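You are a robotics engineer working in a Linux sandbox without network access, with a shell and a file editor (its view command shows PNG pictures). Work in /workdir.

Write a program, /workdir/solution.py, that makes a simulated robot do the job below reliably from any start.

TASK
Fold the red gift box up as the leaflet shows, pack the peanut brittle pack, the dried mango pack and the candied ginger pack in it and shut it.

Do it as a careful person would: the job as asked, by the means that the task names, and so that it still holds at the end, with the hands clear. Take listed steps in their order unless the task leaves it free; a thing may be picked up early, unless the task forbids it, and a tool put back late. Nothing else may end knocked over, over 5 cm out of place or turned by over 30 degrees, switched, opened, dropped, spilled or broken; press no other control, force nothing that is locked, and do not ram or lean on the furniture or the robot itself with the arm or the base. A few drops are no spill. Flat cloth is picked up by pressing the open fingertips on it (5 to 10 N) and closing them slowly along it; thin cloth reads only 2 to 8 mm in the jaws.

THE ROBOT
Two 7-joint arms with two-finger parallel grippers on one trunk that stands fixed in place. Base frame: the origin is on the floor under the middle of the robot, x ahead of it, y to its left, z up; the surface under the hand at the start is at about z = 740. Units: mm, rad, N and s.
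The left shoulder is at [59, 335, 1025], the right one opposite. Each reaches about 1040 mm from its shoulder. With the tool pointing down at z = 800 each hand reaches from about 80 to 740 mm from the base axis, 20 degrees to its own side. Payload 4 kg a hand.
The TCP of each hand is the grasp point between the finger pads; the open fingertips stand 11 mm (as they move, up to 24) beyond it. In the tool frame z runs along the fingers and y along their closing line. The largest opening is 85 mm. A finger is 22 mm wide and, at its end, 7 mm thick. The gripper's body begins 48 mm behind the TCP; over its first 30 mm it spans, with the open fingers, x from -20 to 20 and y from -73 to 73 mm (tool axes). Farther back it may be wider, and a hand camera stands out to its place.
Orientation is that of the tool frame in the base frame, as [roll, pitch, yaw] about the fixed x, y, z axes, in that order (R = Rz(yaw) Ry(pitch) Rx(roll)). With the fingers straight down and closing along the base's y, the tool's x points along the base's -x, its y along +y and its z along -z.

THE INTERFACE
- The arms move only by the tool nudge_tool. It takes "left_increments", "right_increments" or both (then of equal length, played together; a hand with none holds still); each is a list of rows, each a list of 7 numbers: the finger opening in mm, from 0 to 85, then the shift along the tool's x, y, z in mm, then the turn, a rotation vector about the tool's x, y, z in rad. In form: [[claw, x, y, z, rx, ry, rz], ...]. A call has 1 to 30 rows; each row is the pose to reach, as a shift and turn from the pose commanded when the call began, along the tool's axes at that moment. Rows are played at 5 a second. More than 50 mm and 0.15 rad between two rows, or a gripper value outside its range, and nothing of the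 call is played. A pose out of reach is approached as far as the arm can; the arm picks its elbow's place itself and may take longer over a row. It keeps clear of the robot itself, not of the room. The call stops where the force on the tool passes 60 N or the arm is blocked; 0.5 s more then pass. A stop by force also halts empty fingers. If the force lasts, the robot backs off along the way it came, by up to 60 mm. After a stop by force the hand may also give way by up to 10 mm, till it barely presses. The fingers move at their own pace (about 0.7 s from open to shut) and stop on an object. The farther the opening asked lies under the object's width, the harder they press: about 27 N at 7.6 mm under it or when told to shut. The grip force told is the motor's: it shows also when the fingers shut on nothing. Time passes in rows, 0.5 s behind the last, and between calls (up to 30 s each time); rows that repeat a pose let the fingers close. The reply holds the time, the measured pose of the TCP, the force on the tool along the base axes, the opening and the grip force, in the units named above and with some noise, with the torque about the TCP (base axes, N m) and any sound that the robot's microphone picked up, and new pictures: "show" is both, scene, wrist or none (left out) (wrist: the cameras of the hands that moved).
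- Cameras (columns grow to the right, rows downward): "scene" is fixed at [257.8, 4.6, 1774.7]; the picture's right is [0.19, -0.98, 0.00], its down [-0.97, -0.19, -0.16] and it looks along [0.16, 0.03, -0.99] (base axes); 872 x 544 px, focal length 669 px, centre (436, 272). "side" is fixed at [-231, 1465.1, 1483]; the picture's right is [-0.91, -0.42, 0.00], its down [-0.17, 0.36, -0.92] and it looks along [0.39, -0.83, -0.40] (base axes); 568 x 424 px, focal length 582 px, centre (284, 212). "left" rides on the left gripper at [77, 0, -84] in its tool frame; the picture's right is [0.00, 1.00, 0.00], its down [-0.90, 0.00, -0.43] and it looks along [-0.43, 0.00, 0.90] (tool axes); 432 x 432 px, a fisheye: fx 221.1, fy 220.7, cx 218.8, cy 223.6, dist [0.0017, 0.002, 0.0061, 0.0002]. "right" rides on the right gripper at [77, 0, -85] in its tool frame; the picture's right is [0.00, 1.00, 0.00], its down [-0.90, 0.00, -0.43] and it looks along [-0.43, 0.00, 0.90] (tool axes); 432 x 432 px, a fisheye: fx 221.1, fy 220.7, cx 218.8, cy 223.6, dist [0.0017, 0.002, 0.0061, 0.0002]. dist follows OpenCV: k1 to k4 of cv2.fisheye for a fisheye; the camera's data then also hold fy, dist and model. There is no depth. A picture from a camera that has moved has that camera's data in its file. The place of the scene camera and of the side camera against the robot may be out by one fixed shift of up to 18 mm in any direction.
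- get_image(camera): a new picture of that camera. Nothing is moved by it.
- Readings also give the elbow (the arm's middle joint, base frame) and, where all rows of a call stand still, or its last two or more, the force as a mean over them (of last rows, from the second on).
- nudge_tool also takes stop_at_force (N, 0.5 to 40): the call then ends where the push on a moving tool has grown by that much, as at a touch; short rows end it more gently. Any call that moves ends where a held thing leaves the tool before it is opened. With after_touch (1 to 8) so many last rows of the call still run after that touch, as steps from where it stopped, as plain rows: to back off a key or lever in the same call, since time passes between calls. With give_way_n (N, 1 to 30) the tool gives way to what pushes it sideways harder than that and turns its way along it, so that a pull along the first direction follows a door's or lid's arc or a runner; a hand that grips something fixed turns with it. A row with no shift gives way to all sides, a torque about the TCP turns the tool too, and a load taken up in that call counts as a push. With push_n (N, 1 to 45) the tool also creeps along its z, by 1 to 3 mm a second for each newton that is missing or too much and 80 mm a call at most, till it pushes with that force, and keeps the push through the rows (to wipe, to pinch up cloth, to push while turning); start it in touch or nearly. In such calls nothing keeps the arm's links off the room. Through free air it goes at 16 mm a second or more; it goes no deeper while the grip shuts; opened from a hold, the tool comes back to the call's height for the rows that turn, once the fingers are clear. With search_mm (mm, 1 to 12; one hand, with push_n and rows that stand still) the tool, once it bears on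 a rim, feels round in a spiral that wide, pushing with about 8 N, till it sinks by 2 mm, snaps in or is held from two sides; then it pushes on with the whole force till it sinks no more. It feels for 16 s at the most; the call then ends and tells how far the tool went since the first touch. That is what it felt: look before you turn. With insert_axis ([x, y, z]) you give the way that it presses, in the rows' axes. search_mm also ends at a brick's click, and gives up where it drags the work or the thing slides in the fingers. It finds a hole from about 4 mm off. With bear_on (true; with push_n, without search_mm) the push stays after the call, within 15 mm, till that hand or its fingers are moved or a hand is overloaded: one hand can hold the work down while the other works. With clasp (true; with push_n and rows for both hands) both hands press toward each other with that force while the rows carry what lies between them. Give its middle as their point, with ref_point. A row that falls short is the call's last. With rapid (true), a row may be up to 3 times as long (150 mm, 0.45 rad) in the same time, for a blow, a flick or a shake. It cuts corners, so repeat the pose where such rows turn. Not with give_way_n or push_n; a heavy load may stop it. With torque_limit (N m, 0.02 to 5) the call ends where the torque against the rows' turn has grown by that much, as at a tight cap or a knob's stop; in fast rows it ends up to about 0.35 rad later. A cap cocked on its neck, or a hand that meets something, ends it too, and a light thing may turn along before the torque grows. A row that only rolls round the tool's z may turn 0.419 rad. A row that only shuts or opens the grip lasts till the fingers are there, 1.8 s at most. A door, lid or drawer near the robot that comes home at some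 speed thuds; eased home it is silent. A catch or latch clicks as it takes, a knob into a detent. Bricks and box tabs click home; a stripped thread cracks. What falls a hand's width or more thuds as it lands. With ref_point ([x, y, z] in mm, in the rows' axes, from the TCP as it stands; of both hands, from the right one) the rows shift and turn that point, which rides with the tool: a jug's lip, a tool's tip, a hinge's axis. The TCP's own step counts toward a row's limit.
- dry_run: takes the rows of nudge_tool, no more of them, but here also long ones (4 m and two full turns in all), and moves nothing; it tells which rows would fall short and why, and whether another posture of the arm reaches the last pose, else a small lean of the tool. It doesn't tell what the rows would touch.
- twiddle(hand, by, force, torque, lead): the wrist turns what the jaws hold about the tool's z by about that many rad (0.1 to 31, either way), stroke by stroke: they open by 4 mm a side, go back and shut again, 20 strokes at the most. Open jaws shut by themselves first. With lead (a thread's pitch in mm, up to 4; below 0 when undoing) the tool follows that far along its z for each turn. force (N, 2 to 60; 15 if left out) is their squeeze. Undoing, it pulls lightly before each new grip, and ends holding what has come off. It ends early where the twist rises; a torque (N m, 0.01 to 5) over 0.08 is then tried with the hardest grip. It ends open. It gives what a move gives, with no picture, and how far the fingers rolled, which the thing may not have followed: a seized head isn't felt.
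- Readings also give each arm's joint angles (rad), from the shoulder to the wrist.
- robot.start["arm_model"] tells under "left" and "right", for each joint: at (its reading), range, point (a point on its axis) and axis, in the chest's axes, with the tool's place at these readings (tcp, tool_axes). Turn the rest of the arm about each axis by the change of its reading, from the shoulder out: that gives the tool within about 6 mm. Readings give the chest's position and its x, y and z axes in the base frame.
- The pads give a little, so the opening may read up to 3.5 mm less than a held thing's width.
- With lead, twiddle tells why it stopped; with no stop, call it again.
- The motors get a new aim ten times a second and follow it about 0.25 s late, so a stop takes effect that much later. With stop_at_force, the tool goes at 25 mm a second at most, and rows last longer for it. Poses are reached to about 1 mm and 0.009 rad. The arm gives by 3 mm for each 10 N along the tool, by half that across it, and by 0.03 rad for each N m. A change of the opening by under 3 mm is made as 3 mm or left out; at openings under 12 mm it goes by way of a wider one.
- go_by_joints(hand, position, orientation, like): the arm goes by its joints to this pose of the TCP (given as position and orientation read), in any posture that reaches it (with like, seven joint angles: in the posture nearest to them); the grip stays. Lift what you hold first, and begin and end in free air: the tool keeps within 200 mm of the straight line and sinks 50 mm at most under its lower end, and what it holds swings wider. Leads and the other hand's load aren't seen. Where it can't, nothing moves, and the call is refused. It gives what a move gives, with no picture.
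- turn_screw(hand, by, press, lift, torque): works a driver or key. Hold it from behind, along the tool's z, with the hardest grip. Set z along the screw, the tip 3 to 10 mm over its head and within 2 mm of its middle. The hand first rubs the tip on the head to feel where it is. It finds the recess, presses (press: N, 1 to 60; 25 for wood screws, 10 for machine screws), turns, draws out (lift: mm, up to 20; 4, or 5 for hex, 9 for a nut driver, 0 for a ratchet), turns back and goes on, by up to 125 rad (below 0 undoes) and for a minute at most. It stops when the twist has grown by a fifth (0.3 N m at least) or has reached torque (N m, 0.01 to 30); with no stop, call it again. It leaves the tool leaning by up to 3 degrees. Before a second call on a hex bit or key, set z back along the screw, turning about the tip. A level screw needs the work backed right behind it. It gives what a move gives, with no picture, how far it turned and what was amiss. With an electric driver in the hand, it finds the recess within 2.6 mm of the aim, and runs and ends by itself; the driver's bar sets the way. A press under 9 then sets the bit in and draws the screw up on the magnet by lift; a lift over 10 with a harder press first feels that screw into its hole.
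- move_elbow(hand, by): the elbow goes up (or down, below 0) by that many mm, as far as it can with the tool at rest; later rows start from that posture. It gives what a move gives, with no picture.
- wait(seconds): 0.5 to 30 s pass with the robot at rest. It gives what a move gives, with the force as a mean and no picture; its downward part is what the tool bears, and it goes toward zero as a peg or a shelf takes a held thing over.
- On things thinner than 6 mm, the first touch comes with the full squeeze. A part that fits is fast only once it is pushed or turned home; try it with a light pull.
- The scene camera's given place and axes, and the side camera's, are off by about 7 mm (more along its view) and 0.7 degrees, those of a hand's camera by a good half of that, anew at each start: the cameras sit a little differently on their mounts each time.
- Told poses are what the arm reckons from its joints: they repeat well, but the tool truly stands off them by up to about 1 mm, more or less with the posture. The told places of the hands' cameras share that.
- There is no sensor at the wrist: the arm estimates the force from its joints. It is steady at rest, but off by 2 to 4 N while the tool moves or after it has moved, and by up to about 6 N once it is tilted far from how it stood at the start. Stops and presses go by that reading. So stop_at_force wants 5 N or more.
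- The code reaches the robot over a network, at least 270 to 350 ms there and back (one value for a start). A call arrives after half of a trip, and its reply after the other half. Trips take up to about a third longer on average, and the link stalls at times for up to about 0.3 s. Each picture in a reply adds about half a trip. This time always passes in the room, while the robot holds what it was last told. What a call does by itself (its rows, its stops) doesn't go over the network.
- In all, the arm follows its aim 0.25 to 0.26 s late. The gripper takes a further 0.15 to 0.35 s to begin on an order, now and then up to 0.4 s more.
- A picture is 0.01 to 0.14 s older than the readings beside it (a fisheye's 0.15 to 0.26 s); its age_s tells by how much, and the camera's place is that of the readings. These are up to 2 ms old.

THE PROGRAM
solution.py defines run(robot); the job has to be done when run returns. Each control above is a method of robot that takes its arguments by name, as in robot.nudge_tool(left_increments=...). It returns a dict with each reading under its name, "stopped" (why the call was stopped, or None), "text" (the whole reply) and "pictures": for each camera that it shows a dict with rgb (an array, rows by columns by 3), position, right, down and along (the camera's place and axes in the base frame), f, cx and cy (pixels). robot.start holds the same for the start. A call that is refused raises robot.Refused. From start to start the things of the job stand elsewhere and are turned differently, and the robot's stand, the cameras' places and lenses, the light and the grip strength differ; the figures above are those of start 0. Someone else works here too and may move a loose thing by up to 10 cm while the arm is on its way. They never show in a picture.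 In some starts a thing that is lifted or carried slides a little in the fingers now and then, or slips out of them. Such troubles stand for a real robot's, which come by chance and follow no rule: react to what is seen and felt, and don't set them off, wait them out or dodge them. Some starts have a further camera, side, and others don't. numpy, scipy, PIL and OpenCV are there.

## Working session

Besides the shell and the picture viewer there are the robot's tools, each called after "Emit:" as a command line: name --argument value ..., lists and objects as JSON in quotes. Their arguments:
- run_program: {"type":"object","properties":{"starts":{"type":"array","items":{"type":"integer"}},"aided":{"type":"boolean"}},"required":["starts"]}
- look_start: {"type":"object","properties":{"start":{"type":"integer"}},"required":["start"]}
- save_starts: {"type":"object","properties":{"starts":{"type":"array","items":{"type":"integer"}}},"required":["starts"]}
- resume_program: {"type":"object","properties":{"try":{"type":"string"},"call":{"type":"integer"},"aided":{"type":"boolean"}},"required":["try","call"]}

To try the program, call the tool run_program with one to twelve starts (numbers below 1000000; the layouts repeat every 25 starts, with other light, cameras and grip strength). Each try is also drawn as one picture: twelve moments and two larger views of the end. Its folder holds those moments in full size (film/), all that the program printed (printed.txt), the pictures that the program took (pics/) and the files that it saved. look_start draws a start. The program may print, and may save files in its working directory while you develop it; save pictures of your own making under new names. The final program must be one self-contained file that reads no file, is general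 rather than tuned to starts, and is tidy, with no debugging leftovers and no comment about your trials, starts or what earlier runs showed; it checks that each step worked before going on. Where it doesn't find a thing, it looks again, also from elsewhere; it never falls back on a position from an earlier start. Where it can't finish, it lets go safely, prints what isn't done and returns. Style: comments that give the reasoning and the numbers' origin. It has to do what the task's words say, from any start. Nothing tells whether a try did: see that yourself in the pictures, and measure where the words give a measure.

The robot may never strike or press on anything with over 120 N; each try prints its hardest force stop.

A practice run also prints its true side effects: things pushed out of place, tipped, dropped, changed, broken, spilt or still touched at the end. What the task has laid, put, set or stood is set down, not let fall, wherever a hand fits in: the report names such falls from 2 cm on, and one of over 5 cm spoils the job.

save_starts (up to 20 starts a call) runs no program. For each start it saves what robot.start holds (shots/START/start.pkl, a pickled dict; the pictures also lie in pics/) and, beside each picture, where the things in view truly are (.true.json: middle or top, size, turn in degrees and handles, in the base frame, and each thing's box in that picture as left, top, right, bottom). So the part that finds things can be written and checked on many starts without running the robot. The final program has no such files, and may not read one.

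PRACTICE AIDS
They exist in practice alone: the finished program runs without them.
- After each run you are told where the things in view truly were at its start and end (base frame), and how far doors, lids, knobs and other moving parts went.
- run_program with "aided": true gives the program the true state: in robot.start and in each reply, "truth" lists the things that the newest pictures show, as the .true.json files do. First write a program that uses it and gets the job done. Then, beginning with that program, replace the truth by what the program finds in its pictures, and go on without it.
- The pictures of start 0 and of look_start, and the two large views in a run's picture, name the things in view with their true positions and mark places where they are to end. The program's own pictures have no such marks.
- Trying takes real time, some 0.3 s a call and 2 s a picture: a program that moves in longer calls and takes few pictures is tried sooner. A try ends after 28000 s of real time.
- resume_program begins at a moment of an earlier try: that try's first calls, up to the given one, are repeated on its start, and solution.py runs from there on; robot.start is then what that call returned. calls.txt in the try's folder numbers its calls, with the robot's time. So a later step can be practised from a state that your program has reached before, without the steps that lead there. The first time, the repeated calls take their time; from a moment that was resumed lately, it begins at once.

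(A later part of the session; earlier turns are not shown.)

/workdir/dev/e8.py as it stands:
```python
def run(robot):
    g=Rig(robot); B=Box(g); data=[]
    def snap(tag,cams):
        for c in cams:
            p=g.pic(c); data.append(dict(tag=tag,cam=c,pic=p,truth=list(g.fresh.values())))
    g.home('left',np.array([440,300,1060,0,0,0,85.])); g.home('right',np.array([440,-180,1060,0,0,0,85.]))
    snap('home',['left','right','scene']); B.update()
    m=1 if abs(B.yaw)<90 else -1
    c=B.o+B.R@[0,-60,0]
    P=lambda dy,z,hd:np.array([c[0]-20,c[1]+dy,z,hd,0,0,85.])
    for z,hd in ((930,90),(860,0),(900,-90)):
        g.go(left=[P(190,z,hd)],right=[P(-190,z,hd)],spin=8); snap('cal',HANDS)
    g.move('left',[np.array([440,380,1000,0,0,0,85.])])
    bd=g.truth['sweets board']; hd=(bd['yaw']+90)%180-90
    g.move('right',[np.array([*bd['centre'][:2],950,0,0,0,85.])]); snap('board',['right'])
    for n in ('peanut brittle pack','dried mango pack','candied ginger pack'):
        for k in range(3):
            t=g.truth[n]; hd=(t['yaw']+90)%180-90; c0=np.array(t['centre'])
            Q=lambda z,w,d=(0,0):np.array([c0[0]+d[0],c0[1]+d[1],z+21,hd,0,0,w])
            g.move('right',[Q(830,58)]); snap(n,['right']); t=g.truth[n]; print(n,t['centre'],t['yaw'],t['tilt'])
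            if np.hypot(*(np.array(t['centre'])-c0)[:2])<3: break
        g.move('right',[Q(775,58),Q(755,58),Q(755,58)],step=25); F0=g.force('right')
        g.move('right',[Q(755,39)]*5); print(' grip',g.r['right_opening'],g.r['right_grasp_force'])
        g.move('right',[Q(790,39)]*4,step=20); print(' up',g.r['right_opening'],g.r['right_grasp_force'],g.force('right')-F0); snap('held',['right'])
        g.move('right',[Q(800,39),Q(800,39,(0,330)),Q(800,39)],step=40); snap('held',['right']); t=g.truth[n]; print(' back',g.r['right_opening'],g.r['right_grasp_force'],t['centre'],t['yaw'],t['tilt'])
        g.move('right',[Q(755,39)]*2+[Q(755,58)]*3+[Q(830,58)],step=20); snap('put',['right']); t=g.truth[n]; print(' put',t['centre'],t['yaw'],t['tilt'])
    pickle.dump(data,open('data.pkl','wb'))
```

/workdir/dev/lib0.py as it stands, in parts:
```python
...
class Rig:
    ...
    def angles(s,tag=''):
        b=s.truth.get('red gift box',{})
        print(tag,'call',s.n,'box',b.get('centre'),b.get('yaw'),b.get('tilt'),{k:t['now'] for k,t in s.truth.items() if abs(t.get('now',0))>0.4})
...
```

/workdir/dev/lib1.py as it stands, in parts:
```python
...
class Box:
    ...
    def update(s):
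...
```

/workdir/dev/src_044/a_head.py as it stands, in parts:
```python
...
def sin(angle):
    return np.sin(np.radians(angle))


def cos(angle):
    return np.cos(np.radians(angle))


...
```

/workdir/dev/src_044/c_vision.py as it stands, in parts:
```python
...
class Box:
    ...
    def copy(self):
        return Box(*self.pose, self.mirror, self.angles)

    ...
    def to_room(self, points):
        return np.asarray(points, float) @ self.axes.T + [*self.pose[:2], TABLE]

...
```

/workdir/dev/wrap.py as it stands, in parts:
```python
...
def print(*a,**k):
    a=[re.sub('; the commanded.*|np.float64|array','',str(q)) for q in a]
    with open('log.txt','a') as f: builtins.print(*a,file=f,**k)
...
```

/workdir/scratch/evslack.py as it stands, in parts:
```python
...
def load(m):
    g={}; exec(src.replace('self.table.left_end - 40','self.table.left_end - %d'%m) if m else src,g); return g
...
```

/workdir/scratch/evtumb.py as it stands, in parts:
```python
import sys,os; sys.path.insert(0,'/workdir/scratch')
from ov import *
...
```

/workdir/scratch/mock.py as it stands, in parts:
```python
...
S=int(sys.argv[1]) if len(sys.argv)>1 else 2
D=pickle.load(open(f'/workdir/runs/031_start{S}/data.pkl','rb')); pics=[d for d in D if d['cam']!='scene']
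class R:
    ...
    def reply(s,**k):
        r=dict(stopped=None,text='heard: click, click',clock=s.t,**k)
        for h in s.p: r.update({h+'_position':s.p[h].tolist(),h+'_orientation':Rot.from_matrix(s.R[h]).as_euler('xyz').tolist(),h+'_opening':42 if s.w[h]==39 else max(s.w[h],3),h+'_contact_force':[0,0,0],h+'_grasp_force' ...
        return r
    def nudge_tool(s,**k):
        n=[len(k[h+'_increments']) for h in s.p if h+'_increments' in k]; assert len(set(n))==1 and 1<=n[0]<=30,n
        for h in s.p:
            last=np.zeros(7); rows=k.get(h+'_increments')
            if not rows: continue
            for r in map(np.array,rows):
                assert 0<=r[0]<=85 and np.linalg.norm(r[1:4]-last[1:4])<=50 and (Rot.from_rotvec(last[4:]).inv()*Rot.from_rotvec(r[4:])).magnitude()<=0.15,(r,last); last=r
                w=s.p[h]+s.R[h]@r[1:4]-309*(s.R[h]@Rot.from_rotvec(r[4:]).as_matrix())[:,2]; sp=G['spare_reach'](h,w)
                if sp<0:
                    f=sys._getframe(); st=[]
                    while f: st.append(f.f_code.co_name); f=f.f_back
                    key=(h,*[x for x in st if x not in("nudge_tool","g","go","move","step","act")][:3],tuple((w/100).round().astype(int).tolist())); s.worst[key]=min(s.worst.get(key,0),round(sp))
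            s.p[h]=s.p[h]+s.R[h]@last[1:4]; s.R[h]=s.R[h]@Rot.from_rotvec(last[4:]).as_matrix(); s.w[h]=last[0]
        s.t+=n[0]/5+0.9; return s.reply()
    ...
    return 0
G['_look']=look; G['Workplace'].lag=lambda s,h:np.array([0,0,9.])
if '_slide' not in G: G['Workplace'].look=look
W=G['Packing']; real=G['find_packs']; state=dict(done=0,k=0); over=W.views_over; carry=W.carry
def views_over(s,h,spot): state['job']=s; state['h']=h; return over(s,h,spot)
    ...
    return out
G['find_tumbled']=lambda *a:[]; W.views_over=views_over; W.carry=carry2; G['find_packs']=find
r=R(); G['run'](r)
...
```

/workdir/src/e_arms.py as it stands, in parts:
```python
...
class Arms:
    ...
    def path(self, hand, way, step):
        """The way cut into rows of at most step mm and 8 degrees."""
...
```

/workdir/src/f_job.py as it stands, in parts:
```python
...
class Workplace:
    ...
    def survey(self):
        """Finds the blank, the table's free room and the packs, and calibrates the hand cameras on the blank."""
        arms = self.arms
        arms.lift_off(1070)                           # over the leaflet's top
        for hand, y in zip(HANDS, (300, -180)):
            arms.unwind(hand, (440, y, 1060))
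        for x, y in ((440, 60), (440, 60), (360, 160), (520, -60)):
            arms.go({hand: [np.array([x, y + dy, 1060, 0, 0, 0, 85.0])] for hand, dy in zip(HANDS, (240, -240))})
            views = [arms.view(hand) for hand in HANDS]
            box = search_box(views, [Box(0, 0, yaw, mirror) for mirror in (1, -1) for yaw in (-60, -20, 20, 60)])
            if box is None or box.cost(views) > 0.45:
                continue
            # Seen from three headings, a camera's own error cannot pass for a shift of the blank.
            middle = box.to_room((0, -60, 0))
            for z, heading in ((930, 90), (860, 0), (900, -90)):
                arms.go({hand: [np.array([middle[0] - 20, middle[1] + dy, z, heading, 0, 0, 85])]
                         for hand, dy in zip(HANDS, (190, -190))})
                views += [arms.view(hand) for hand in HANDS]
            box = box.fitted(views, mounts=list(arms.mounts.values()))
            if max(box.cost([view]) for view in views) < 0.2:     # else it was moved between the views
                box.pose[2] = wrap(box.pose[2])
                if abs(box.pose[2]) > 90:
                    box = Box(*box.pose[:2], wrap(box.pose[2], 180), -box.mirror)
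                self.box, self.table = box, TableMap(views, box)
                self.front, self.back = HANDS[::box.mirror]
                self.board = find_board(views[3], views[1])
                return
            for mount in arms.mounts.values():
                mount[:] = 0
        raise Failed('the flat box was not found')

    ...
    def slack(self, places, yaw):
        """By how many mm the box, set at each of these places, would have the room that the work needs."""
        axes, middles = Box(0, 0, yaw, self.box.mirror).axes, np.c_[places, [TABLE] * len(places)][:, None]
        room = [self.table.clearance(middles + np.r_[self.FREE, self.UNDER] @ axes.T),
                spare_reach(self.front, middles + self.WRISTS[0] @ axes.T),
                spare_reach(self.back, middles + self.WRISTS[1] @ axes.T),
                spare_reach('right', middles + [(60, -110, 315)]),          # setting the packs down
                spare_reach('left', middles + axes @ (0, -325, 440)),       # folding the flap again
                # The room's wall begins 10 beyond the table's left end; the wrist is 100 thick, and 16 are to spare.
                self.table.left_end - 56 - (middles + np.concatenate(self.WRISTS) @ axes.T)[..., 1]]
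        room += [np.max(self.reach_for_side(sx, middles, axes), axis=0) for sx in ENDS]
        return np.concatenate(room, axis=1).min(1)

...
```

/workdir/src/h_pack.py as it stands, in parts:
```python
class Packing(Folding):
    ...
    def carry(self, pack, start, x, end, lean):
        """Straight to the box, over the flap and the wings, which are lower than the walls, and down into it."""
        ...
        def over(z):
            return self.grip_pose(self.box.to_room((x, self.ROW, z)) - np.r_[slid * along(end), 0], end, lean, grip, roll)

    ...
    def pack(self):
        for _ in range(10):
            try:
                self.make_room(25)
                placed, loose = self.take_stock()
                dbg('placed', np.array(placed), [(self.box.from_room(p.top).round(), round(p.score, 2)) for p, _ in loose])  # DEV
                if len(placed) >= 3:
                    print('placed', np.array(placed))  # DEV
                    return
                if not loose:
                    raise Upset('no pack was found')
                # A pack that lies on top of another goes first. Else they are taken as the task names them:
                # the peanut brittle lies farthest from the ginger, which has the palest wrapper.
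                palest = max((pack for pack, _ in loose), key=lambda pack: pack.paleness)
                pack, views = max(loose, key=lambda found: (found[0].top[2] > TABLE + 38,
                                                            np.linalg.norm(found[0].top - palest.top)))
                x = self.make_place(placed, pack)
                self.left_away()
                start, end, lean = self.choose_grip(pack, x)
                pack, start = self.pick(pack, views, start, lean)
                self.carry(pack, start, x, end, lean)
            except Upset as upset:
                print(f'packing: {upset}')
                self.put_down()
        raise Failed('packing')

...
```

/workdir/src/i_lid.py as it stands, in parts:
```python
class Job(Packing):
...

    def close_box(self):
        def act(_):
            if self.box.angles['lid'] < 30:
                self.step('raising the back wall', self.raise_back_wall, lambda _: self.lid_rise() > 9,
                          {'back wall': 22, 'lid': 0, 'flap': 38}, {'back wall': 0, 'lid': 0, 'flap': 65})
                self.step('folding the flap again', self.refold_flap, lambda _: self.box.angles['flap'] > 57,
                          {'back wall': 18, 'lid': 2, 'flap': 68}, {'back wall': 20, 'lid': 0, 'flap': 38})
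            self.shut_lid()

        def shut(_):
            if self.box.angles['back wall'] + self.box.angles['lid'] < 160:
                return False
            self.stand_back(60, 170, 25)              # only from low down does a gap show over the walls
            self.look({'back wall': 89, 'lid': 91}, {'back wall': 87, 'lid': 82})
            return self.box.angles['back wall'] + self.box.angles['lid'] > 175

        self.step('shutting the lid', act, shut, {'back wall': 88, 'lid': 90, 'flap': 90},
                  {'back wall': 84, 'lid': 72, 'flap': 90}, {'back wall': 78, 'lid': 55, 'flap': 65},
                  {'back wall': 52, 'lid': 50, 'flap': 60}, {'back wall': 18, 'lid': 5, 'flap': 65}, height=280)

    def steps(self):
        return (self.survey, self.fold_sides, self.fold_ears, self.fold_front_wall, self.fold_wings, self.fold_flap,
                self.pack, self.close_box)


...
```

View /workdir/runs/046_start18/film.png

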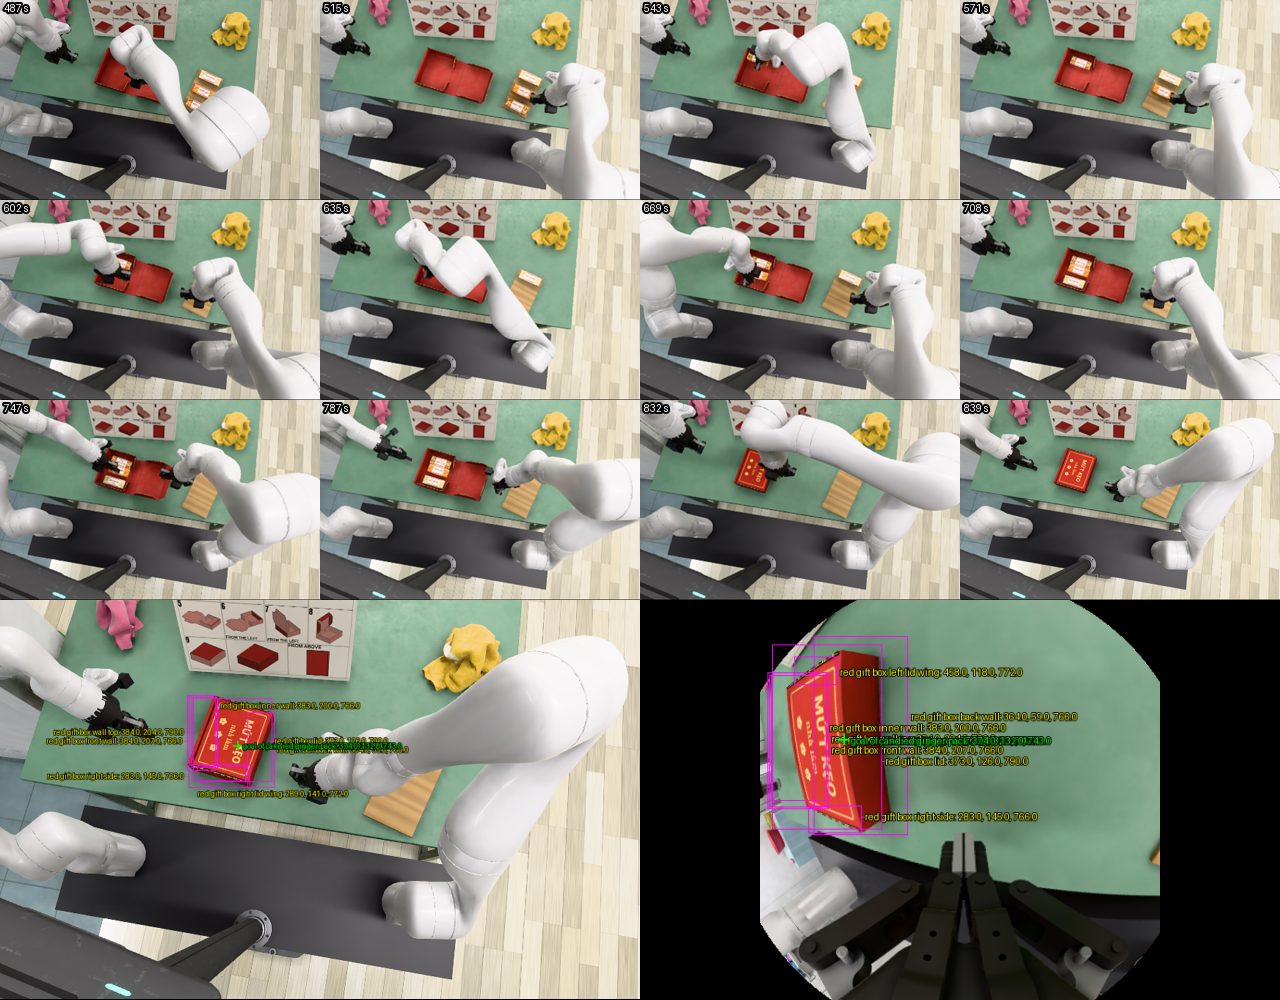

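```bash
cd /workdir && grep -h "^end" runs/04[034]_*/log.txt | head -30; cat > scratch/kin.py <<'E'
import pickle,glob,re,sys,ast
import numpy as np
from scipy.spatial.transform import Rotation as R
from scipy.optimize import least_squares
M=pickle.load(open('/workdir/shots/18/start.pkl','rb'))['arm_model']
for h in M:
    for k in ('axis','point','at','tcp','tool_axes','range'): M[h][k]=np.array(M[h][k],float)
    M[h]['axis']/=np.linalg.norm(M[h]['axis'],axis=1,keepdims=True)
def rod(a,t):
    K=np.array([[0,-a[2],a[1]],[a[2],0,-a[0]],[-a[1],a[0],0]]); return np.eye(3)+np.sin(t)*K+(1-np.cos(t))*K@K
def fk(h,q,jac=False):
    m=M[h]; Rm=np.eye(3); t=np.zeros(3); ax=[]; pt=[]
    for k in range(7):
        a=m['axis'][k]; c=m['point'][k]; ax.append(Rm@a); pt.append(Rm@c+t)
        r=rod(a,q[k]-m['at'][k]); t=t+Rm@(c-r@c); Rm=Rm@r
    p=Rm@m['tcp']+t; A=Rm@m['tool_axes'].T; ax=np.array(ax); pt=np.array(pt); o=np.array([0,0,1024.8])
    if jac: return p+o,A,np.r_[np.cross(ax,p-pt).T/1000,ax.T],pt+o
    return p+o,A
def track(h,q,P,A,n=3):
    for _ in range(n):
        p,a,J,pts=fk(h,q,True); e=np.r_[(P-p)/1000,R.from_matrix(A@a.T).as_rotvec()]
        q=q+J.T@np.linalg.solve(J@J.T+1e-6*np.eye(6),e)
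    return q
def line(h,q,P,A,n):
    p,a=fk(h,q); w=R.from_matrix(A@a.T).as_rotvec()
    for s in np.linspace(0,1,n+1)[1:]: q=track(h,q,p+(P-p)*s,R.from_rotvec(w*s).as_matrix()@a,2)
    return q
def ik(h,P,A,like):
    def res(q):
        p,a=fk(h,q); return np.r_[p-P,300*R.from_matrix(A.T@a).as_rotvec(),q-like]
    return least_squares(res,np.array(like,float)).x
if __name__=='__main__':
    np.set_printoptions(precision=1,suppress=True); last={}
    for l in open(sys.argv[1]):
        for g in re.findall(r"\('[lr]'.*?\)",l):
            h,p,q,e=ast.literal_eval(g); h={'l':'left','r':'right'}[h]; q=np.array(q)
            if h in last and np.abs(q-last[h]).max()>0.45 and 'unwind' not in l:
                print(l.split()[:2],h,last[h],'->',q,'sim',line(h,last[h],*fk(h,q),30))
            last[h]=q
E
python3 scratch/kin.py runs/046_start18/joints.txt | sed 's/  */ /g' | cut -c1-200 | head -60
```

```text
end c430 t834 elbow (657.1, 'raise_front_wall') end 692.0
end c398 t762 elbow (486.1, 'shut_lid') end 590.0
end c419 t834 elbow (499.1, 'survey') end 740.0
end c432 t830 elbow (598.2, 'raise_front_wall') end 590.0
end c470 t888 elbow (637.8, 'raise_front_wall') end 788.0
end c392 t745 elbow (583.1, 'roll_inner_wall') end 689.0
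end c413 t797 elbow (612.9, 'raise_front_wall') end 737.0
end c467 t884 elbow (592.0, 'raise_front_wall') end 737.0
end c413 t784 elbow (619.2, 'roll_inner_wall') end 689.0
end c226 t407 elbow (646.9, 'raise_front_wall') end 689.0
end c414 t800 elbow (594.0, 'raise_front_wall') end 686.0
end c459 t866 elbow (595.1, 'raise_front_wall') end 737.0
end c414 t787 elbow (599.9, 'raise_front_wall') end 641.0
end c428 t813 elbow (634.0, 'raise_front_wall') end 788.0
end c412 t772 elbow (600.0, 'raise_front_wall') end 740.0
end c405 t753 elbow (584.0, 'raise_front_wall') end 737.0
end c467 t864 elbow (616.0, 'raise_front_wall') end 788.0
end c426 t787 elbow (693.2, 'left_away') end 641.0
end c433 t805 elbow (598.9, 'raise_front_wall') end 638.0
end c446 t821 elbow (662.0, 'raise_front_wall') end 641.0
end c404 t756 elbow (611.0, 'raise_front_wall') end 740.0
end c434 t804 elbow (631.8, 'roll_inner_wall') end 788.0
end c432 t850 elbow (644.0, 'raise_front_wall') end 692.0
end c428 t816 elbow (707.9, 'roll_inner_wall') end 788.0
['263', 'left_away'] left [ 0.4 0.3 -0.5 2. 0.2 0.9 -1. ] -> [-0.4 0.2 -0.1 2.1 0. 0.9 0.3] sim [-0.5 0.2 -0.2 2.1 0. 0.9 0.3]
['270', 'pick'] right [-0.5 -0.1 -0.3 2.4 -0. 0.9 0.2] -> [ 0.1 0.5 -0.7 2.3 0.6 0.9 0. ] sim [ 0.1 0.5 -0.6 2.3 0.6 0.9 0. ]
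['276', 'carry'] right [ 0.1 0.5 -0.7 2.3 0.7 0.9 -0. ] -> [ 0.3 0.7 -0.4 1.8 -0.1 0.8 -1.1] sim [ 0.3 0.7 -0.4 1.8 -0.1 0.8 -1.1]
['277', 'carry'] right [ 0.3 0.7 -0.4 1.8 -0.1 0.8 -1.1] -> [ 0.8 0.7 0. 1.8 -0.5 0.4 -2.1] sim [ 0.8 0.7 -0. 1.8 -0.5 0.4 -2.1]
['284', 'hover'] right [ 0.8 0.6 -0. 1.9 -0.4 0.4 -2.1] -> [ 0.3 -0. -0.1 2.3 -0. 0.9 -0.4] sim [ 0.1 0. -0.3 2.3 0. 0.9 -0.4]
['285', 'hover'] left [-0.4 0.2 -0.1 2.1 0. 0.9 0.3] -> [ 0.1 0.1 -0.5 2.2 0.1 0.9 -0.6] sim [ 0.1 0.1 -0.4 2.2 0.1 0.9 -0.6]
['289', 'left_away'] left [ 0.4 0.3 -0.6 2. 0.2 0.9 -1. ] -> [-0.5 0.2 -0.2 2.1 0. 0.9 0.3] sim [-0.5 0.2 -0.2 2.1 0. 0.9 0.3]
['292', 'hover'] right [ 0.3 -0. -0.1 2.3 -0. 0.9 -0.4] -> [ 0. -0.1 0.2 2.4 0. 0.9 0.1] sim [ 0. -0.1 0.2 2.4 0. 0.9 0.1]
['294', 'pick'] right [ 0. -0.1 0.2 2.4 0. 0.9 0.1] -> [ 0.2 0.3 0.1 2.3 -0.1 0.5 -1.9] sim [ 0.3 0.3 0.3 2.3 -0.2 0.5 -1.8]
['303', 'hover'] right [ 0.2 0.3 0.2 2.3 -0.1 0.5 -1.8] -> [ 0.2 -0. -0.2 2.3 -0. 0.9 -0.4] sim [ 0.2 -0. -0.2 2.3 -0. 0.9 -0.4]
['304', 'hover'] left [-0.5 0.2 -0.2 2.1 0. 0.9 0.3] -> [ 0.1 0.1 -0.5 2.2 0.1 0.9 -0.6] sim [ 0.1 0.1 -0.5 2.2 0.1 0.9 -0.6]
['308', 'left_away'] left [ 0.4 0.3 -0.6 2. 0.2 0.9 -1. ] -> [-0.5 0.2 -0.2 2.1 0. 0.9 0.3] sim [-0.5 0.2 -0.2 2.1 0. 0.9 0.3]
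['311', 'hover'] right [ 0.2 -0. -0.2 2.3 -0. 0.9 -0.4] -> [ 0. -0.1 0.1 2.4 0. 0.9 0.1] sim [-0. -0.1 0.1 2.4 -0. 0.9 0.1]
['313', 'pick'] right [ 0. -0.1 0.1 2.4 0. 0.9 0.1] -> [ 0.2 0.3 0.1 2.3 -0. 0.5 -1.8] sim [ 0.3 0.3 0.2 2.3 -0.1 0.5 -1.7]
['319', 'carry'] right [ 0.2 0.3 0.1 2.4 -0.1 0.4 -1.7] -> [ 1. 0.8 0.1 1.4 -0.1 0.9 -2.6] sim [ 1. 0.8 0.1 1.4 -0.1 0.9 -2.6]
['326', 'hover'] right [ 1. 0.7 0.1 1.4 -0.1 1. -2.6] -> [ 0.3 -0.1 -0.1 2.3 -0. 0.8 -0.4] sim [ 0.4 -0.1 -0. 2.3 0. 0.8 -0.4]
['327', 'hover'] left [-0.5 0.2 -0.2 2.1 0. 0.9 0.3] -> [ 0. 0.1 -0.6 2.2 0.1 0.9 -0.6] sim [ 0. 0.1 -0.5 2.2 0.1 0.9 -0.6]
['331', 'left_away'] left [ 0.3 0.3 -0.6 2. 0.2 0.9 -1. ] -> [-0.5 0.2 -0.2 2.1 0.1 0.9 0.2] sim [-0.6 0.2 -0.3 2.1 0.1 0.9 0.2]
['334', 'hover'] right [ 0.3 -0.1 -0.1 2.3 -0. 0.9 -0.4] -> [ 0. -0.1 0.2 2.4 0. 0.9 0.1] sim [ 0.1 -0.1 0.3 2.4 0. 0.9 0.1]
['336', 'make_place'] left [-0.5 0.2 -0.2 2.1 0. 0.9 0.3] -> [ 0.8 0.5 0.3 2.2 -0.3 0.6 -1.7] sim [ 0.6 0.5 -0. 2.2 -0.1 0.6 -2. ]
['339', 'left_away'] left [ 0.8 0.4 0.4 2. -0.2 0.9 -1.8] -> [-0.5 0.2 -0.2 2.1 0. 0.9 0.3] sim [-0. 0.2 0.3 2.1 -0.1 0.9 0.4]
['340', 'pick'] right [ 0. -0.1 0.2 2.4 0. 0.9 0.1] -> [ 0.2 0.4 0.3 2.1 -0.2 0.6 -1.7] sim [ 0.3 0.4 0.4 2.1 -0.3 0.6 -1.6]
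['346', 'carry'] right [ 0.2 0.5 0.2 2.1 -0.2 0.6 -1.7] -> [ 1. 0.8 0.1 1.4 -0.3 1.1 -2.5] sim [ 1. 0.8 0.1 1.4 -0.3 1.1 -2.5]
['353', 'hover'] right [ 1. 0.8 0.1 1.4 -0.3 1.1 -2.5] -> [ 0.4 -0.1 -0. 2.3 0. 0.9 -0.4] sim [ 0.4 -0.1 0. 2.3 0. 0.9 -0.4]
['354', 'hover'] left [-0.5 0.2 -0.2 2.1 0. 0.9 0.3] -> [ 0.1 0.1 -0.5 2.2 0.1 0.9 -0.6] sim [ 0.1 0.1 -0.5 2.2 0.1 0.9 -0.6]
['358', 'hold'] left [ 0.4 0.3 -0.6 2. 0.2 0.9 -1. ] -> [-0.5 0.7 -0.9 2.2 0.1 0.5 -0.2] sim [-0.5 0.7 -0.8 2.2 -0. 0.5 -0.1]
['358', 'hold'] right [ 0.4 -0.1 -0. 2.3 0. 0.9 -0.4] -> [ 0.4 0.4 -0.1 2.3 -0.3 0.4 -0.4] sim [ 0.4 0.4 -0.1 2.3 -0.3 0.4 -0.4]
['367', 'raise_back_wall'] right [ 0.4 0.6 -0.2 2.3 -0.3 0.2 -0.3] -> [ 1. 0.4 0.1 1.6 -0.1 1.1 -0.9] sim [ 1. 0.4 0.1 1.6 -0.1 1.1 -0.9]
['371', 'raise_back_wall'] right [ 1. 0.4 0.1 1.6 -0.1 1.1 -0.9] -> [ 0.4 0.3 -0. 2.3 -0.6 0.4 -0.1] sim [ 0.4 0.3 -0. 2.3 -0.6 0.4 -0.1]
['373', 'lift_off'] left [-0.4 0.8 -0.8 2.2 0.1 0.2 -0.2] -> [-0.2 0.5 -0.8 2. 0.1 0.7 -0.4] sim [-0.2 0.5 -0.8 2. 0.1 0.7 -0.4]
['374', 'stand_back'] right [ 0.4 0.2 0. 2.3 -0.4 0.6 -0.2] -> [ 1.2 0.3 0.3 1.9 -0.1 1. -1. ] sim [ 1. 0.3 -0. 1.9 0. 1. -1.1]
['377', 'refold_flap'] left [-0.5 0.1 -0.8 2.1 0.1 1. -0.1] -> [ 0.8 0.8 -0.6 1.2 0.5 1.4 -1.3] sim [ 0.8 0.8 -0.6 1.2 0.5 1.4 -1.3]
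['377', 'refold_flap'] right [ 1.2 0.3 0.3 1.9 -0.1 1. -1. ] -> [ 0.2 0.3 0.8 1.8 -0.2 1.1 0.7] sim [ 0.2 0.3 0.8 1.8 -0.2 1.1 0.7]
['381', 'refold_flap'] left [ 0.8 0.9 -0.6 1.3 0.6 1.3 -1.3] -> [-0.1 1.2 -0.9 2.1 0.8 -0.1 -0.9] sim [-0.1 1.2 -0.9 2.1 0.8 -0.1 -0.9]
['385', 'refold_flap'] left [-0.1 1.2 -0.9 2.1 0.8 -0.1 -0.9] -> [ 0.6 0.8 -0.7 1.5 0.6 0.9 -1.3] sim [ 0.6 0.8 -0.6 1.5 0.5 0.9 -1.3]
['387', 'stand_back'] left [ 0.6 0.8 -0.7 1.4 0.5 1.1 -1.3] -> [-0.6 0.1 -0.9 2.1 0.1 1. -0.2] sim [-0.7 0.1 -1. 2.1 0.1 1. -0.2]
['387', 'stand_back'] right [ 0.2 0.3 0.8 1.8 -0.2 1.1 0.7] -> [ 1.2 0.3 0.3 1.9 -0.1 1. -0.9] sim [ 1.2 0.3 0.4 1.9 -0.1 1. -0.9]
['390', 'shut_lid'] left [-0.6 0.1 -0.9 2.1 0.1 1. -0.2] -> [-0.9 0.9 -0.8 2. -0.1 0.7 0.5] sim [-0.9 0.9 -0.9 2. -0. 0.7 0.4]
['390', 'shut_lid'] right [ 1.2 0.3 0.3 1.9 -0.1 1. -0.9] -> [ 0. 0.3 -0.2 2.4 -0.8 0.4 1.9] sim [-0. 0.3 -0.2 2.4 -0.8 0.4 1.9]
['394', 'shut_lid'] right [ 0. 0.3 -0.2 2.4 -0.8 0.4 1.9] -> [-0.3 0.4 -0.7 2.4 -1.1 0.3 2.1] sim [-0.1 0.3 -0.5 2.4 -1.2 0.4 2.2]
['397', 'shut_lid'] right [-0.3 0.4 -0.7 2.4 -1.1 0.3 2.1] -> [-0.3 1. -1.3 2.3 -1.2 -0.4 2.2] sim [-0.3 1. -1.2 2.3 -1.1 -0.3 2.1]
['417', 'lift_off'] left [-0.9 1. -0.8 2.1 -0.1 0.6 0.5] -> [-0.8 0.4 -0.9 1.9 -0.1 1.1 0.1] sim [-0.8 0.4 -0.9 1.9 -0.1 1.1 0.1]
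['418', 'stand_back'] left [-0.8 0.4 -0.9 1.9 -0.1 1.1 0.1] -> [-0.8 -0.1 -0.9 1.9 -0.1 1.3 0. ] sim [-0.8 -0.1 -0.9 1.9 -0.1 1.3 0. ]
['418', 'stand_back'] right [-0. 0.8 -1.4 1.8 -2.1 -0.7 2.9] -> [ 0.1 0.4 -1.2 1.6 -2.8 -1.4 1.7] sim [ 0.1 0.4 -1.1 1.6 -2.8 -1.4 1.7]
['421', 'stand_back'] left [-0.8 -0.1 -0.9 1.9 -0.1 1.3 0. ] -> [-0.9 0.6 -0.7 2.2 -0. 0.6 0.4] sim [-0.9 0.6 -0.7 2.2 0. 0.6 0.4]
['421', 'stand_back'] right [ 0.1 0.4 -1.2 1.6 -2.8 -1.4 1.7] -> [ 0.1 0.5 -0.5 2.5 -2.2 0.1 1.4] sim [ 0.1 0.5 -0.6 2.5 -2.4 0.1 1.6]
```

```bash
cd /workdir && cat > scratch/posture.py <<'E'
"""kinematic stand-in with the arm's pseudo-inverse drift: elbow vs wall, joint limits, arm-arm distance"""
import sys,os,pickle,glob,re,numpy as np
sys.path.insert(0,'/workdir/scratch'); import kin
from multiprocessing import Pool
def runs():
    out={}
    for d in sorted(glob.glob('/workdir/runs/03[79]_*')+glob.glob('/workdir/runs/04[034]_*')+glob.glob('/workdir/runs/04[7-9]_*')+glob.glob('/workdir/runs/05*')):
        if os.path.exists(d+'/ck_fold_ears.pkl') and os.path.exists(d+'/data.pkl'): out[int(d.split('start')[1])%25]=d
    return out
def layout(S):
    c=f'/workdir/scratch/lay{S}.pkl'
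    if not os.path.exists(c):
        d=runs()[S]; ck=pickle.load(open(d+'/ck_fold_ears.pkl','rb')); T={}
        for p in pickle.load(open(d+'/data.pkl','rb'))['pics'][:10]:
            for t in p['truth'] or []:
                if re.match('(peanut brittle|dried mango|candied ginger) pack',t['name']): T.setdefault(t['name'],t)
        pickle.dump((ck,T),open(c,'wb'))
    return pickle.load(open(c,'rb'))
def seg(a,b,n=8): return a+np.linspace(0,1,n)[:,None]*(b-a)
def one(S):
    src=''.join(l for f in sorted(glob.glob(SRC+'/*.py')) for l in open(f) if not l.rstrip().endswith('# DEV'))
    G={}; exec(src,G); Rot=G['Rotation']; ck,T=layout(S); like0=np.array([0,.4,0,1.5,0,1.3,0]); rec={}
    tm=G['TableMap'].__new__(G['TableMap']); tm.__dict__.update(ck['table']); tm.__dict__.setdefault('left_end',790)
    class R:
        class Refused(Exception): pass
        def __init__(s):
            s.q={h:like0.copy() for h in G['HANDS']}; s.w={h:85 for h in s.q}; s.t=0; s.unw=0
            s.P={h:kin.fk(h,s.q[h]) for h in s.q}; s.start=s.reply()
        def reply(s,**k):
            r=dict(stopped=None,text='heard: click, click',clock=s.t,**k)
            for h in s.q: r.update({h+'_position':s.P[h][0].tolist(),h+'_orientation':Rot.from_matrix(s.P[h][1]).as_euler('xyz').tolist(),h+'_opening':42 if s.w[h]==39 else max(s.w[h],3),h+'_contact_force':[0,0,0],h+'_joint angles':s.q[h].tolist(),h+'_elbow':kin.fk(h,s.q[h],True)[3][3].tolist()})
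            return r
        def note(s):
            f=sys._getframe(); st=[]
            while f: st.append(f.f_code.co_name); f=f.f_back
            who=[x for x in st if x in('survey','fold_sides','fold_ears','raise_front_wall','fold_front_wall','fold_wings','fold_flap','pack','raise_back_wall','refold_flap','shut_lid','close_box','run')][0]
            pts={h:kin.fk(h,s.q[h],True)[3] for h in s.q}
            L={h:np.r_[seg(pts[h][1],pts[h][3]),seg(pts[h][3],pts[h][5])] for h in s.q}
            W={h:np.r_[L[h],seg(pts[h][5],pts[h][6])] for h in s.q}
            gap=min(np.linalg.norm(L[a][:,None]-W[b][None],axis=2).min() for a,b in(('left','right'),('right','left')))
            v={'wall':tm.left_end-pts['left'][3][1],'gap':gap,'ez':min(p[3][2] for p in pts.values())}
            for h in s.q:
                m=np.minimum(s.q[h]-kin.M[h]['range'][:,0],kin.M[h]['range'][:,1]-s.q[h])
                for j in (0,2,4,5,6): v[h[0]+str(j+1)]=m[j]
            for k,x in v.items():
                if x<rec.get((who,k),1e9): rec[who,k]=x
        def nudge_tool(s,**k):
            n=max(len(k.get(h+'_increments',[])) for h in s.q); P0=dict(s.P)
            for i in range(n):
                for h in s.q:
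                    if h+'_increments' not in k: continue
                    r=np.array(k[h+'_increments'][i]); p,A=P0[h]; new=(p+A@r[1:4],A@Rot.from_rotvec(r[4:]).as_matrix()); s.w[h]=r[0]
                    if np.abs(new[0]-s.P[h][0]).max()+100*np.abs(new[1]-s.P[h][1]).max()>0.01: s.q[h]=kin.line(h,s.q[h],*new,2)
                    s.P[h]=new
                s.note()
            s.t+=n/5+0.9; return s.reply()
        def go_by_joints(s,hand,position,orientation,like):
            s.P[hand]=np.array(position),Rot.from_euler('xyz',orientation).as_matrix(); s.q[hand]=kin.ik(hand,*s.P[hand],like); s.t+=8; s.unw+=1; return s.reply()
        def move_elbow(s,hand,by):
            q=s.q[hand]
            for _ in range(300):
                p,a,J,pts=kin.fk(hand,q,True); n=np.linalg.svd(J)[2][-1]; dz=kin.fk(hand,q+1e-3*n,True)[3][3][2]-pts[3][2]
                if abs(dz)<2e-3: break
                q=kin.track(hand,q+0.02*n*np.sign(dz),*s.P[hand],1)
            s.q[hand]=q; s.t+=3; return s.reply()
        def wait(s,seconds): s.t+=seconds; return s.reply()
    B=G['Box']; box=B(*ck['box'][0],ck['box'][1]); G['Arms'].view=lambda s,h:None
    G['search_box']=lambda v,g:box; B.cost=lambda s,v:0; B.fitted=lambda s,*a,**k:s; G['TableMap']=lambda *a:tm; G['find_board']=lambda *a:ck['st']['board']
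    def look(s,*o,views=None):
        if o: s.box.angles.update(o[0])
        return 0
    Wp=G['Workplace']; Wp.look=look; Wp.lag=lambda s,h:np.array([0,0,9.]); Wp.make_room=lambda s,*a:None
    W=G['Packing']; state=dict(done=0); over=W.views_over; carry=W.carry
    def views_over(s,h,spot): state['job']=s; state['h']=h; return over(s,h,spot)
    def carry2(s,*a): carry(s,*a); state['done']+=1
    def find(views):
        j=state['job']; P=G['Pack']; TT=[T[n+' pack'] for n in('peanut brittle','dried mango','candied ginger')]
        out=[P(j.box.to_room((x,-4,23)),j.box.pose[2]+90) for x in ([],[46],[46,-14],[49,7,-53])[state['done']]] if state['h']=='left' else [P(np.add(t['centre'],[0,0,10]),t['yaw']) for t in TT[state['done']:]]
        for i,p in enumerate(out): p.score=0.9; p.paleness=i
        return out
    G['Pack'].fitted=G['Pack'].refitted=lambda s,v:(setattr(s,'score',0.9),s)[1]
    G['find_tumbled']=lambda *a:[]; W.views_over=views_over; W.carry=carry2; G['find_packs']=find
    r=R(); G['run'](r)
    def worst(keys):
        x,(who,k)=min((x,wk) for wk,x in rec.items() if wk[1] in keys); return x,who,k
    w2=min((x,wk[0]) for wk,x in rec.items() if wk[1]=='wall' and 'front' not in wk[0])
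    return '%2d m%+d box %3.0f %3.0f end %.0f unw %2d| '%(S,box.mirror,*box.pose[:2],tm.left_end,r.unw)+'wall %4.0f %-16s'%worst(['wall'])[:2]+'(%4.0f %-15s) '%w2+'gap %3.0f %-16s'%worst(['gap'])[:2]+'lim %5.2f %s %s'%worst([h+str(j) for h in 'lr' for j in(1,3,5,6,7)])
SRC=sys.argv[1]
if __name__=='__main__':
    S=[int(a) for a in sys.argv[2:]] or sorted(runs())
    with Pool(min(os.cpu_count(),8)) as p:
        for l in p.imap(one,S): print(l,flush=True)
E
nproc; time OMP_NUM_THREADS=1 python3 scratch/posture.py dev/src_044 2>&1 | tail -40
```

```text
2
 0 m+1 box 422 279 end 788 unw  2| wall  203 raise_front_wall( 232 refold_flap    ) gap 130 fold_wings      lim  0.28 pack r6
 1 m+1 box 524 198 end 692 unw  2| wall  102 raise_front_wall( 241 shut_lid       ) gap 100 fold_wings      lim -128.14 shut_lid r7
 2 m-1 box 385 255 end 785 unw  2| wall  262 shut_lid        ( 262 shut_lid       ) gap 112 fold_wings      lim  0.09 fold_sides r7
 3 m+1 box 523 106 end 590 unw  2| wall   20 raise_front_wall( 186 fold_sides     ) gap 137 fold_wings      lim -1.12 close_box l6
 4 m-1 box 388 246 end 740 unw  2| wall  222 shut_lid        ( 222 shut_lid       ) gap 111 raise_back_wall lim  0.09 fold_sides r7
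 5 m+1 box 433 285 end 788 unw  2| wall  196 raise_front_wall( 240 refold_flap    ) gap 130 fold_wings      lim  0.37 fold_sides r7
 6 m+1 box 449 204 end 689 unw  2| wall  134 raise_front_wall( 190 refold_flap    ) gap 139 fold_wings      lim  0.21 fold_wings r6
 7 m+1 box 485 245 end 737 unw  2| wall  147 raise_front_wall( 259 shut_lid       ) gap 134 fold_wings      lim  0.39 close_box r6
 8 m+1 box 399 264 end 737 unw  2| wall  174 raise_front_wall( 211 refold_flap    ) gap 102 fold_sides      lim  0.02 fold_sides r7
 9 m+1 box 391 259 end 740 unw  2| wall  180 raise_front_wall( 204 refold_flap    ) gap 125 fold_sides      lim  0.16 fold_sides r7
10 m+1 box 420 202 end 689 unw  2| wall  145 raise_front_wall( 199 refold_flap    ) gap 135 fold_wings      lim  0.44 fold_sides r7
11 m+1 box 505 209 end 692 unw  2| wall  112 raise_front_wall( 237 shut_lid       ) gap 139 fold_wings      lim  0.35 pack r6
12 m+1 box 486 194 end 686 unw  2| wall  112 raise_front_wall( 241 shut_lid       ) gap 140 fold_wings      lim  0.45 close_box r6
13 m-1 box 475  86 end 590 unw  2| wall   93 shut_lid        (  93 shut_lid       ) gap 120 raise_back_wall lim  0.45 fold_sides r7
14 m+1 box 505 214 end 737 unw  2| wall  166 raise_front_wall( 281 shut_lid       ) gap 140 fold_wings      lim  0.28 fold_sides r7
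15 m+1 box 457 146 end 641 unw  2| wall   99 raise_front_wall( 194 refold_flap    ) gap 134 fold_wings      lim  0.18 refold_flap l6
16 m-1 box 520 137 end 740 unw  2| wall  213 shut_lid        ( 213 shut_lid       ) gap 135 raise_back_wall lim  0.45 close_box r6
17 m+1 box 443 295 end 788 unw  2| wall  189 raise_front_wall( 254 refold_flap    ) gap 131 fold_wings      lim  0.23 fold_sides r7
18 m+1 box 377 131 end 641 unw  2| wall  148 raise_front_wall( 228 refold_flap    ) gap 142 fold_wings      lim -0.13 shut_lid r7
19 m+1 box 497 144 end 638 unw  2| wall   76 raise_front_wall( 219 fold_sides     ) gap 145 fold_wings      lim  0.46 refold_flap l6
21 m+1 box 560 212 end 740 unw  2| wall  148 raise_front_wall( 275 shut_lid       ) gap 142 fold_wings      lim -0.80 pack r6
22 m+1 box 408 278 end 788 unw  2| wall  212 raise_front_wall( 225 refold_flap    ) gap 126 fold_wings      lim  0.34 fold_wings r6
23 m+1 box 431 160 end 641 unw  2| wall  101 raise_front_wall( 214 refold_flap    ) gap 143 fold_wings      lim -0.65 pack r1
24 m+1 box 426 255 end 740 unw  2| wall  169 raise_front_wall( 235 refold_flap    ) gap 127 fold_sides      lim  0.12 fold_sides r7
real	0m40.666s
user	1m18.568s
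sys	0m1.084s
```

```bash
cd /workdir && ls shots/ shots/18/pics runs/043_start11/film | head -70; grep -A12 "STOP" runs/043_start11/dbg.txt | cut -c1-330 | head -40
```

```text
runs/043_start11/film:
00_0s.png
01_32s.png
02_57s.png
03_83s.png
04_99s.png
05_125s.png
06_147s.png
07_192s.png
08_228s.png
09_286s.png
10_339s.png
11_409s.png

shots/:
0
1
10
11
12
13
14
15
16
17
18
19
2
20
21
22
23
24
25
26
27
28
29
3
4
5
6
7
8
9

shots/18/pics:
000_left.json
000_left.png
000_left.true.json
000_right.json
000_right.png
000_right.true.json
000_scene.json
000_scene.png
000_scene.true.json
000_side.json
000_side.png
000_side.true.json
STOP c162 clock: 321.5
left_position: [552.7, 405.7, 827.2]
left_orientation: [2.219, -0.005, -0.049]
left_contact_force: [-1.2, 1.9, 1.6]
left_wrist_torque: [0.08, -0.26, 0.17]
left_opening: 49.6
left_grasp_force: 0.1
left_joint angles: [-0.876, 1.182, -0.66, 1.237, -0.195, 1.319, 0.576]
left_elbow: [303.2, 632.1, 1188.1]
right_position: [504.0, 154.6, 766.0]
right_orientation: [-2.62, -0.012, -0.047]
right_contact_force: [-1.3, 0.7, 3.0]
right_wrist_torque: [-0.2, -0.02, -0.01]
--
STOP c177 clock: 342.1
left_position: [551.6, 406.7, 828.2]
left_orientation: [2.22, 0.002, -0.049]
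left_contact_force: [-0.4, 1.7, 1.3]
left_wrist_torque: [-0.05, -0.13, 0.08]
left_opening: 49.6
left_grasp_force: 0.0
left_joint angles: [-0.866, 1.171, -0.632, 1.239, -0.216, 1.326, 0.586]
left_elbow: [304.9, 628.0, 1192.0]
right_position: [505.6, 154.9, 766.3]
right_orientation: [-2.623, -0.014, -0.048]
right_contact_force: [-1.6, -0.6, 2.2]
right_wrist_torque: [-0.02, -0.09, -0.06]
--
STOP c192 clock: 361.4
left_position: [552.2, 407.4, 828.5]
left_orientation: [2.223, -0.004, -0.049]
left_contact_force: [-0.5, 2.4, 1.3]
left_wrist_torque: [-0.05, -0.17, 0.04]
left_opening: 50.6
left_grasp_force: 0.1
left_joint angles: [-0.855, 1.161, -0.607, 1.237, -0.237, 1.328, 0.606]
left_elbow: [307.0, 625.0, 1196.0]
right_position: [506.4, 157.0, 765.9]
right_orientation: [-2.623, -0.012, -0.042]
right_contact_force: [-1.4, 0.5, 3.6]
```

```bash
cd /workdir && grep -i "leant" runs/043_start11/dbg.txt | cut -c1-400 | head -3; python3 - <<'E'
import cv2,numpy as np,glob,os
ims=[]
for n in (11,23,18,3,1,19):
    f=f'shots/{n}/pics/000_side.png'
    s=cv2.resize(cv2.imread(f'shots/{n}/pics/000_scene.png'),(545,340)); cv2.putText(s,str(n),(5,25),0,0.9,(0,0,255),2)
    t=cv2.resize(cv2.imread(f),(455,340)) if os.path.exists(f) else cv2.resize(cv2.imread(f'shots/{n}/pics/000_left.png'),(455,340))
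    ims.append(np.hstack([s,t]))
cv2.imwrite('scratch/m.png',np.hstack([np.vstack(ims[:3]),np.vstack(ims[3:])]))
E
```

```text
the left forearm leant on something, up to 69 N
the left forearm leant on something, up to 66 N
the left forearm leant on something, up to 48 N
```

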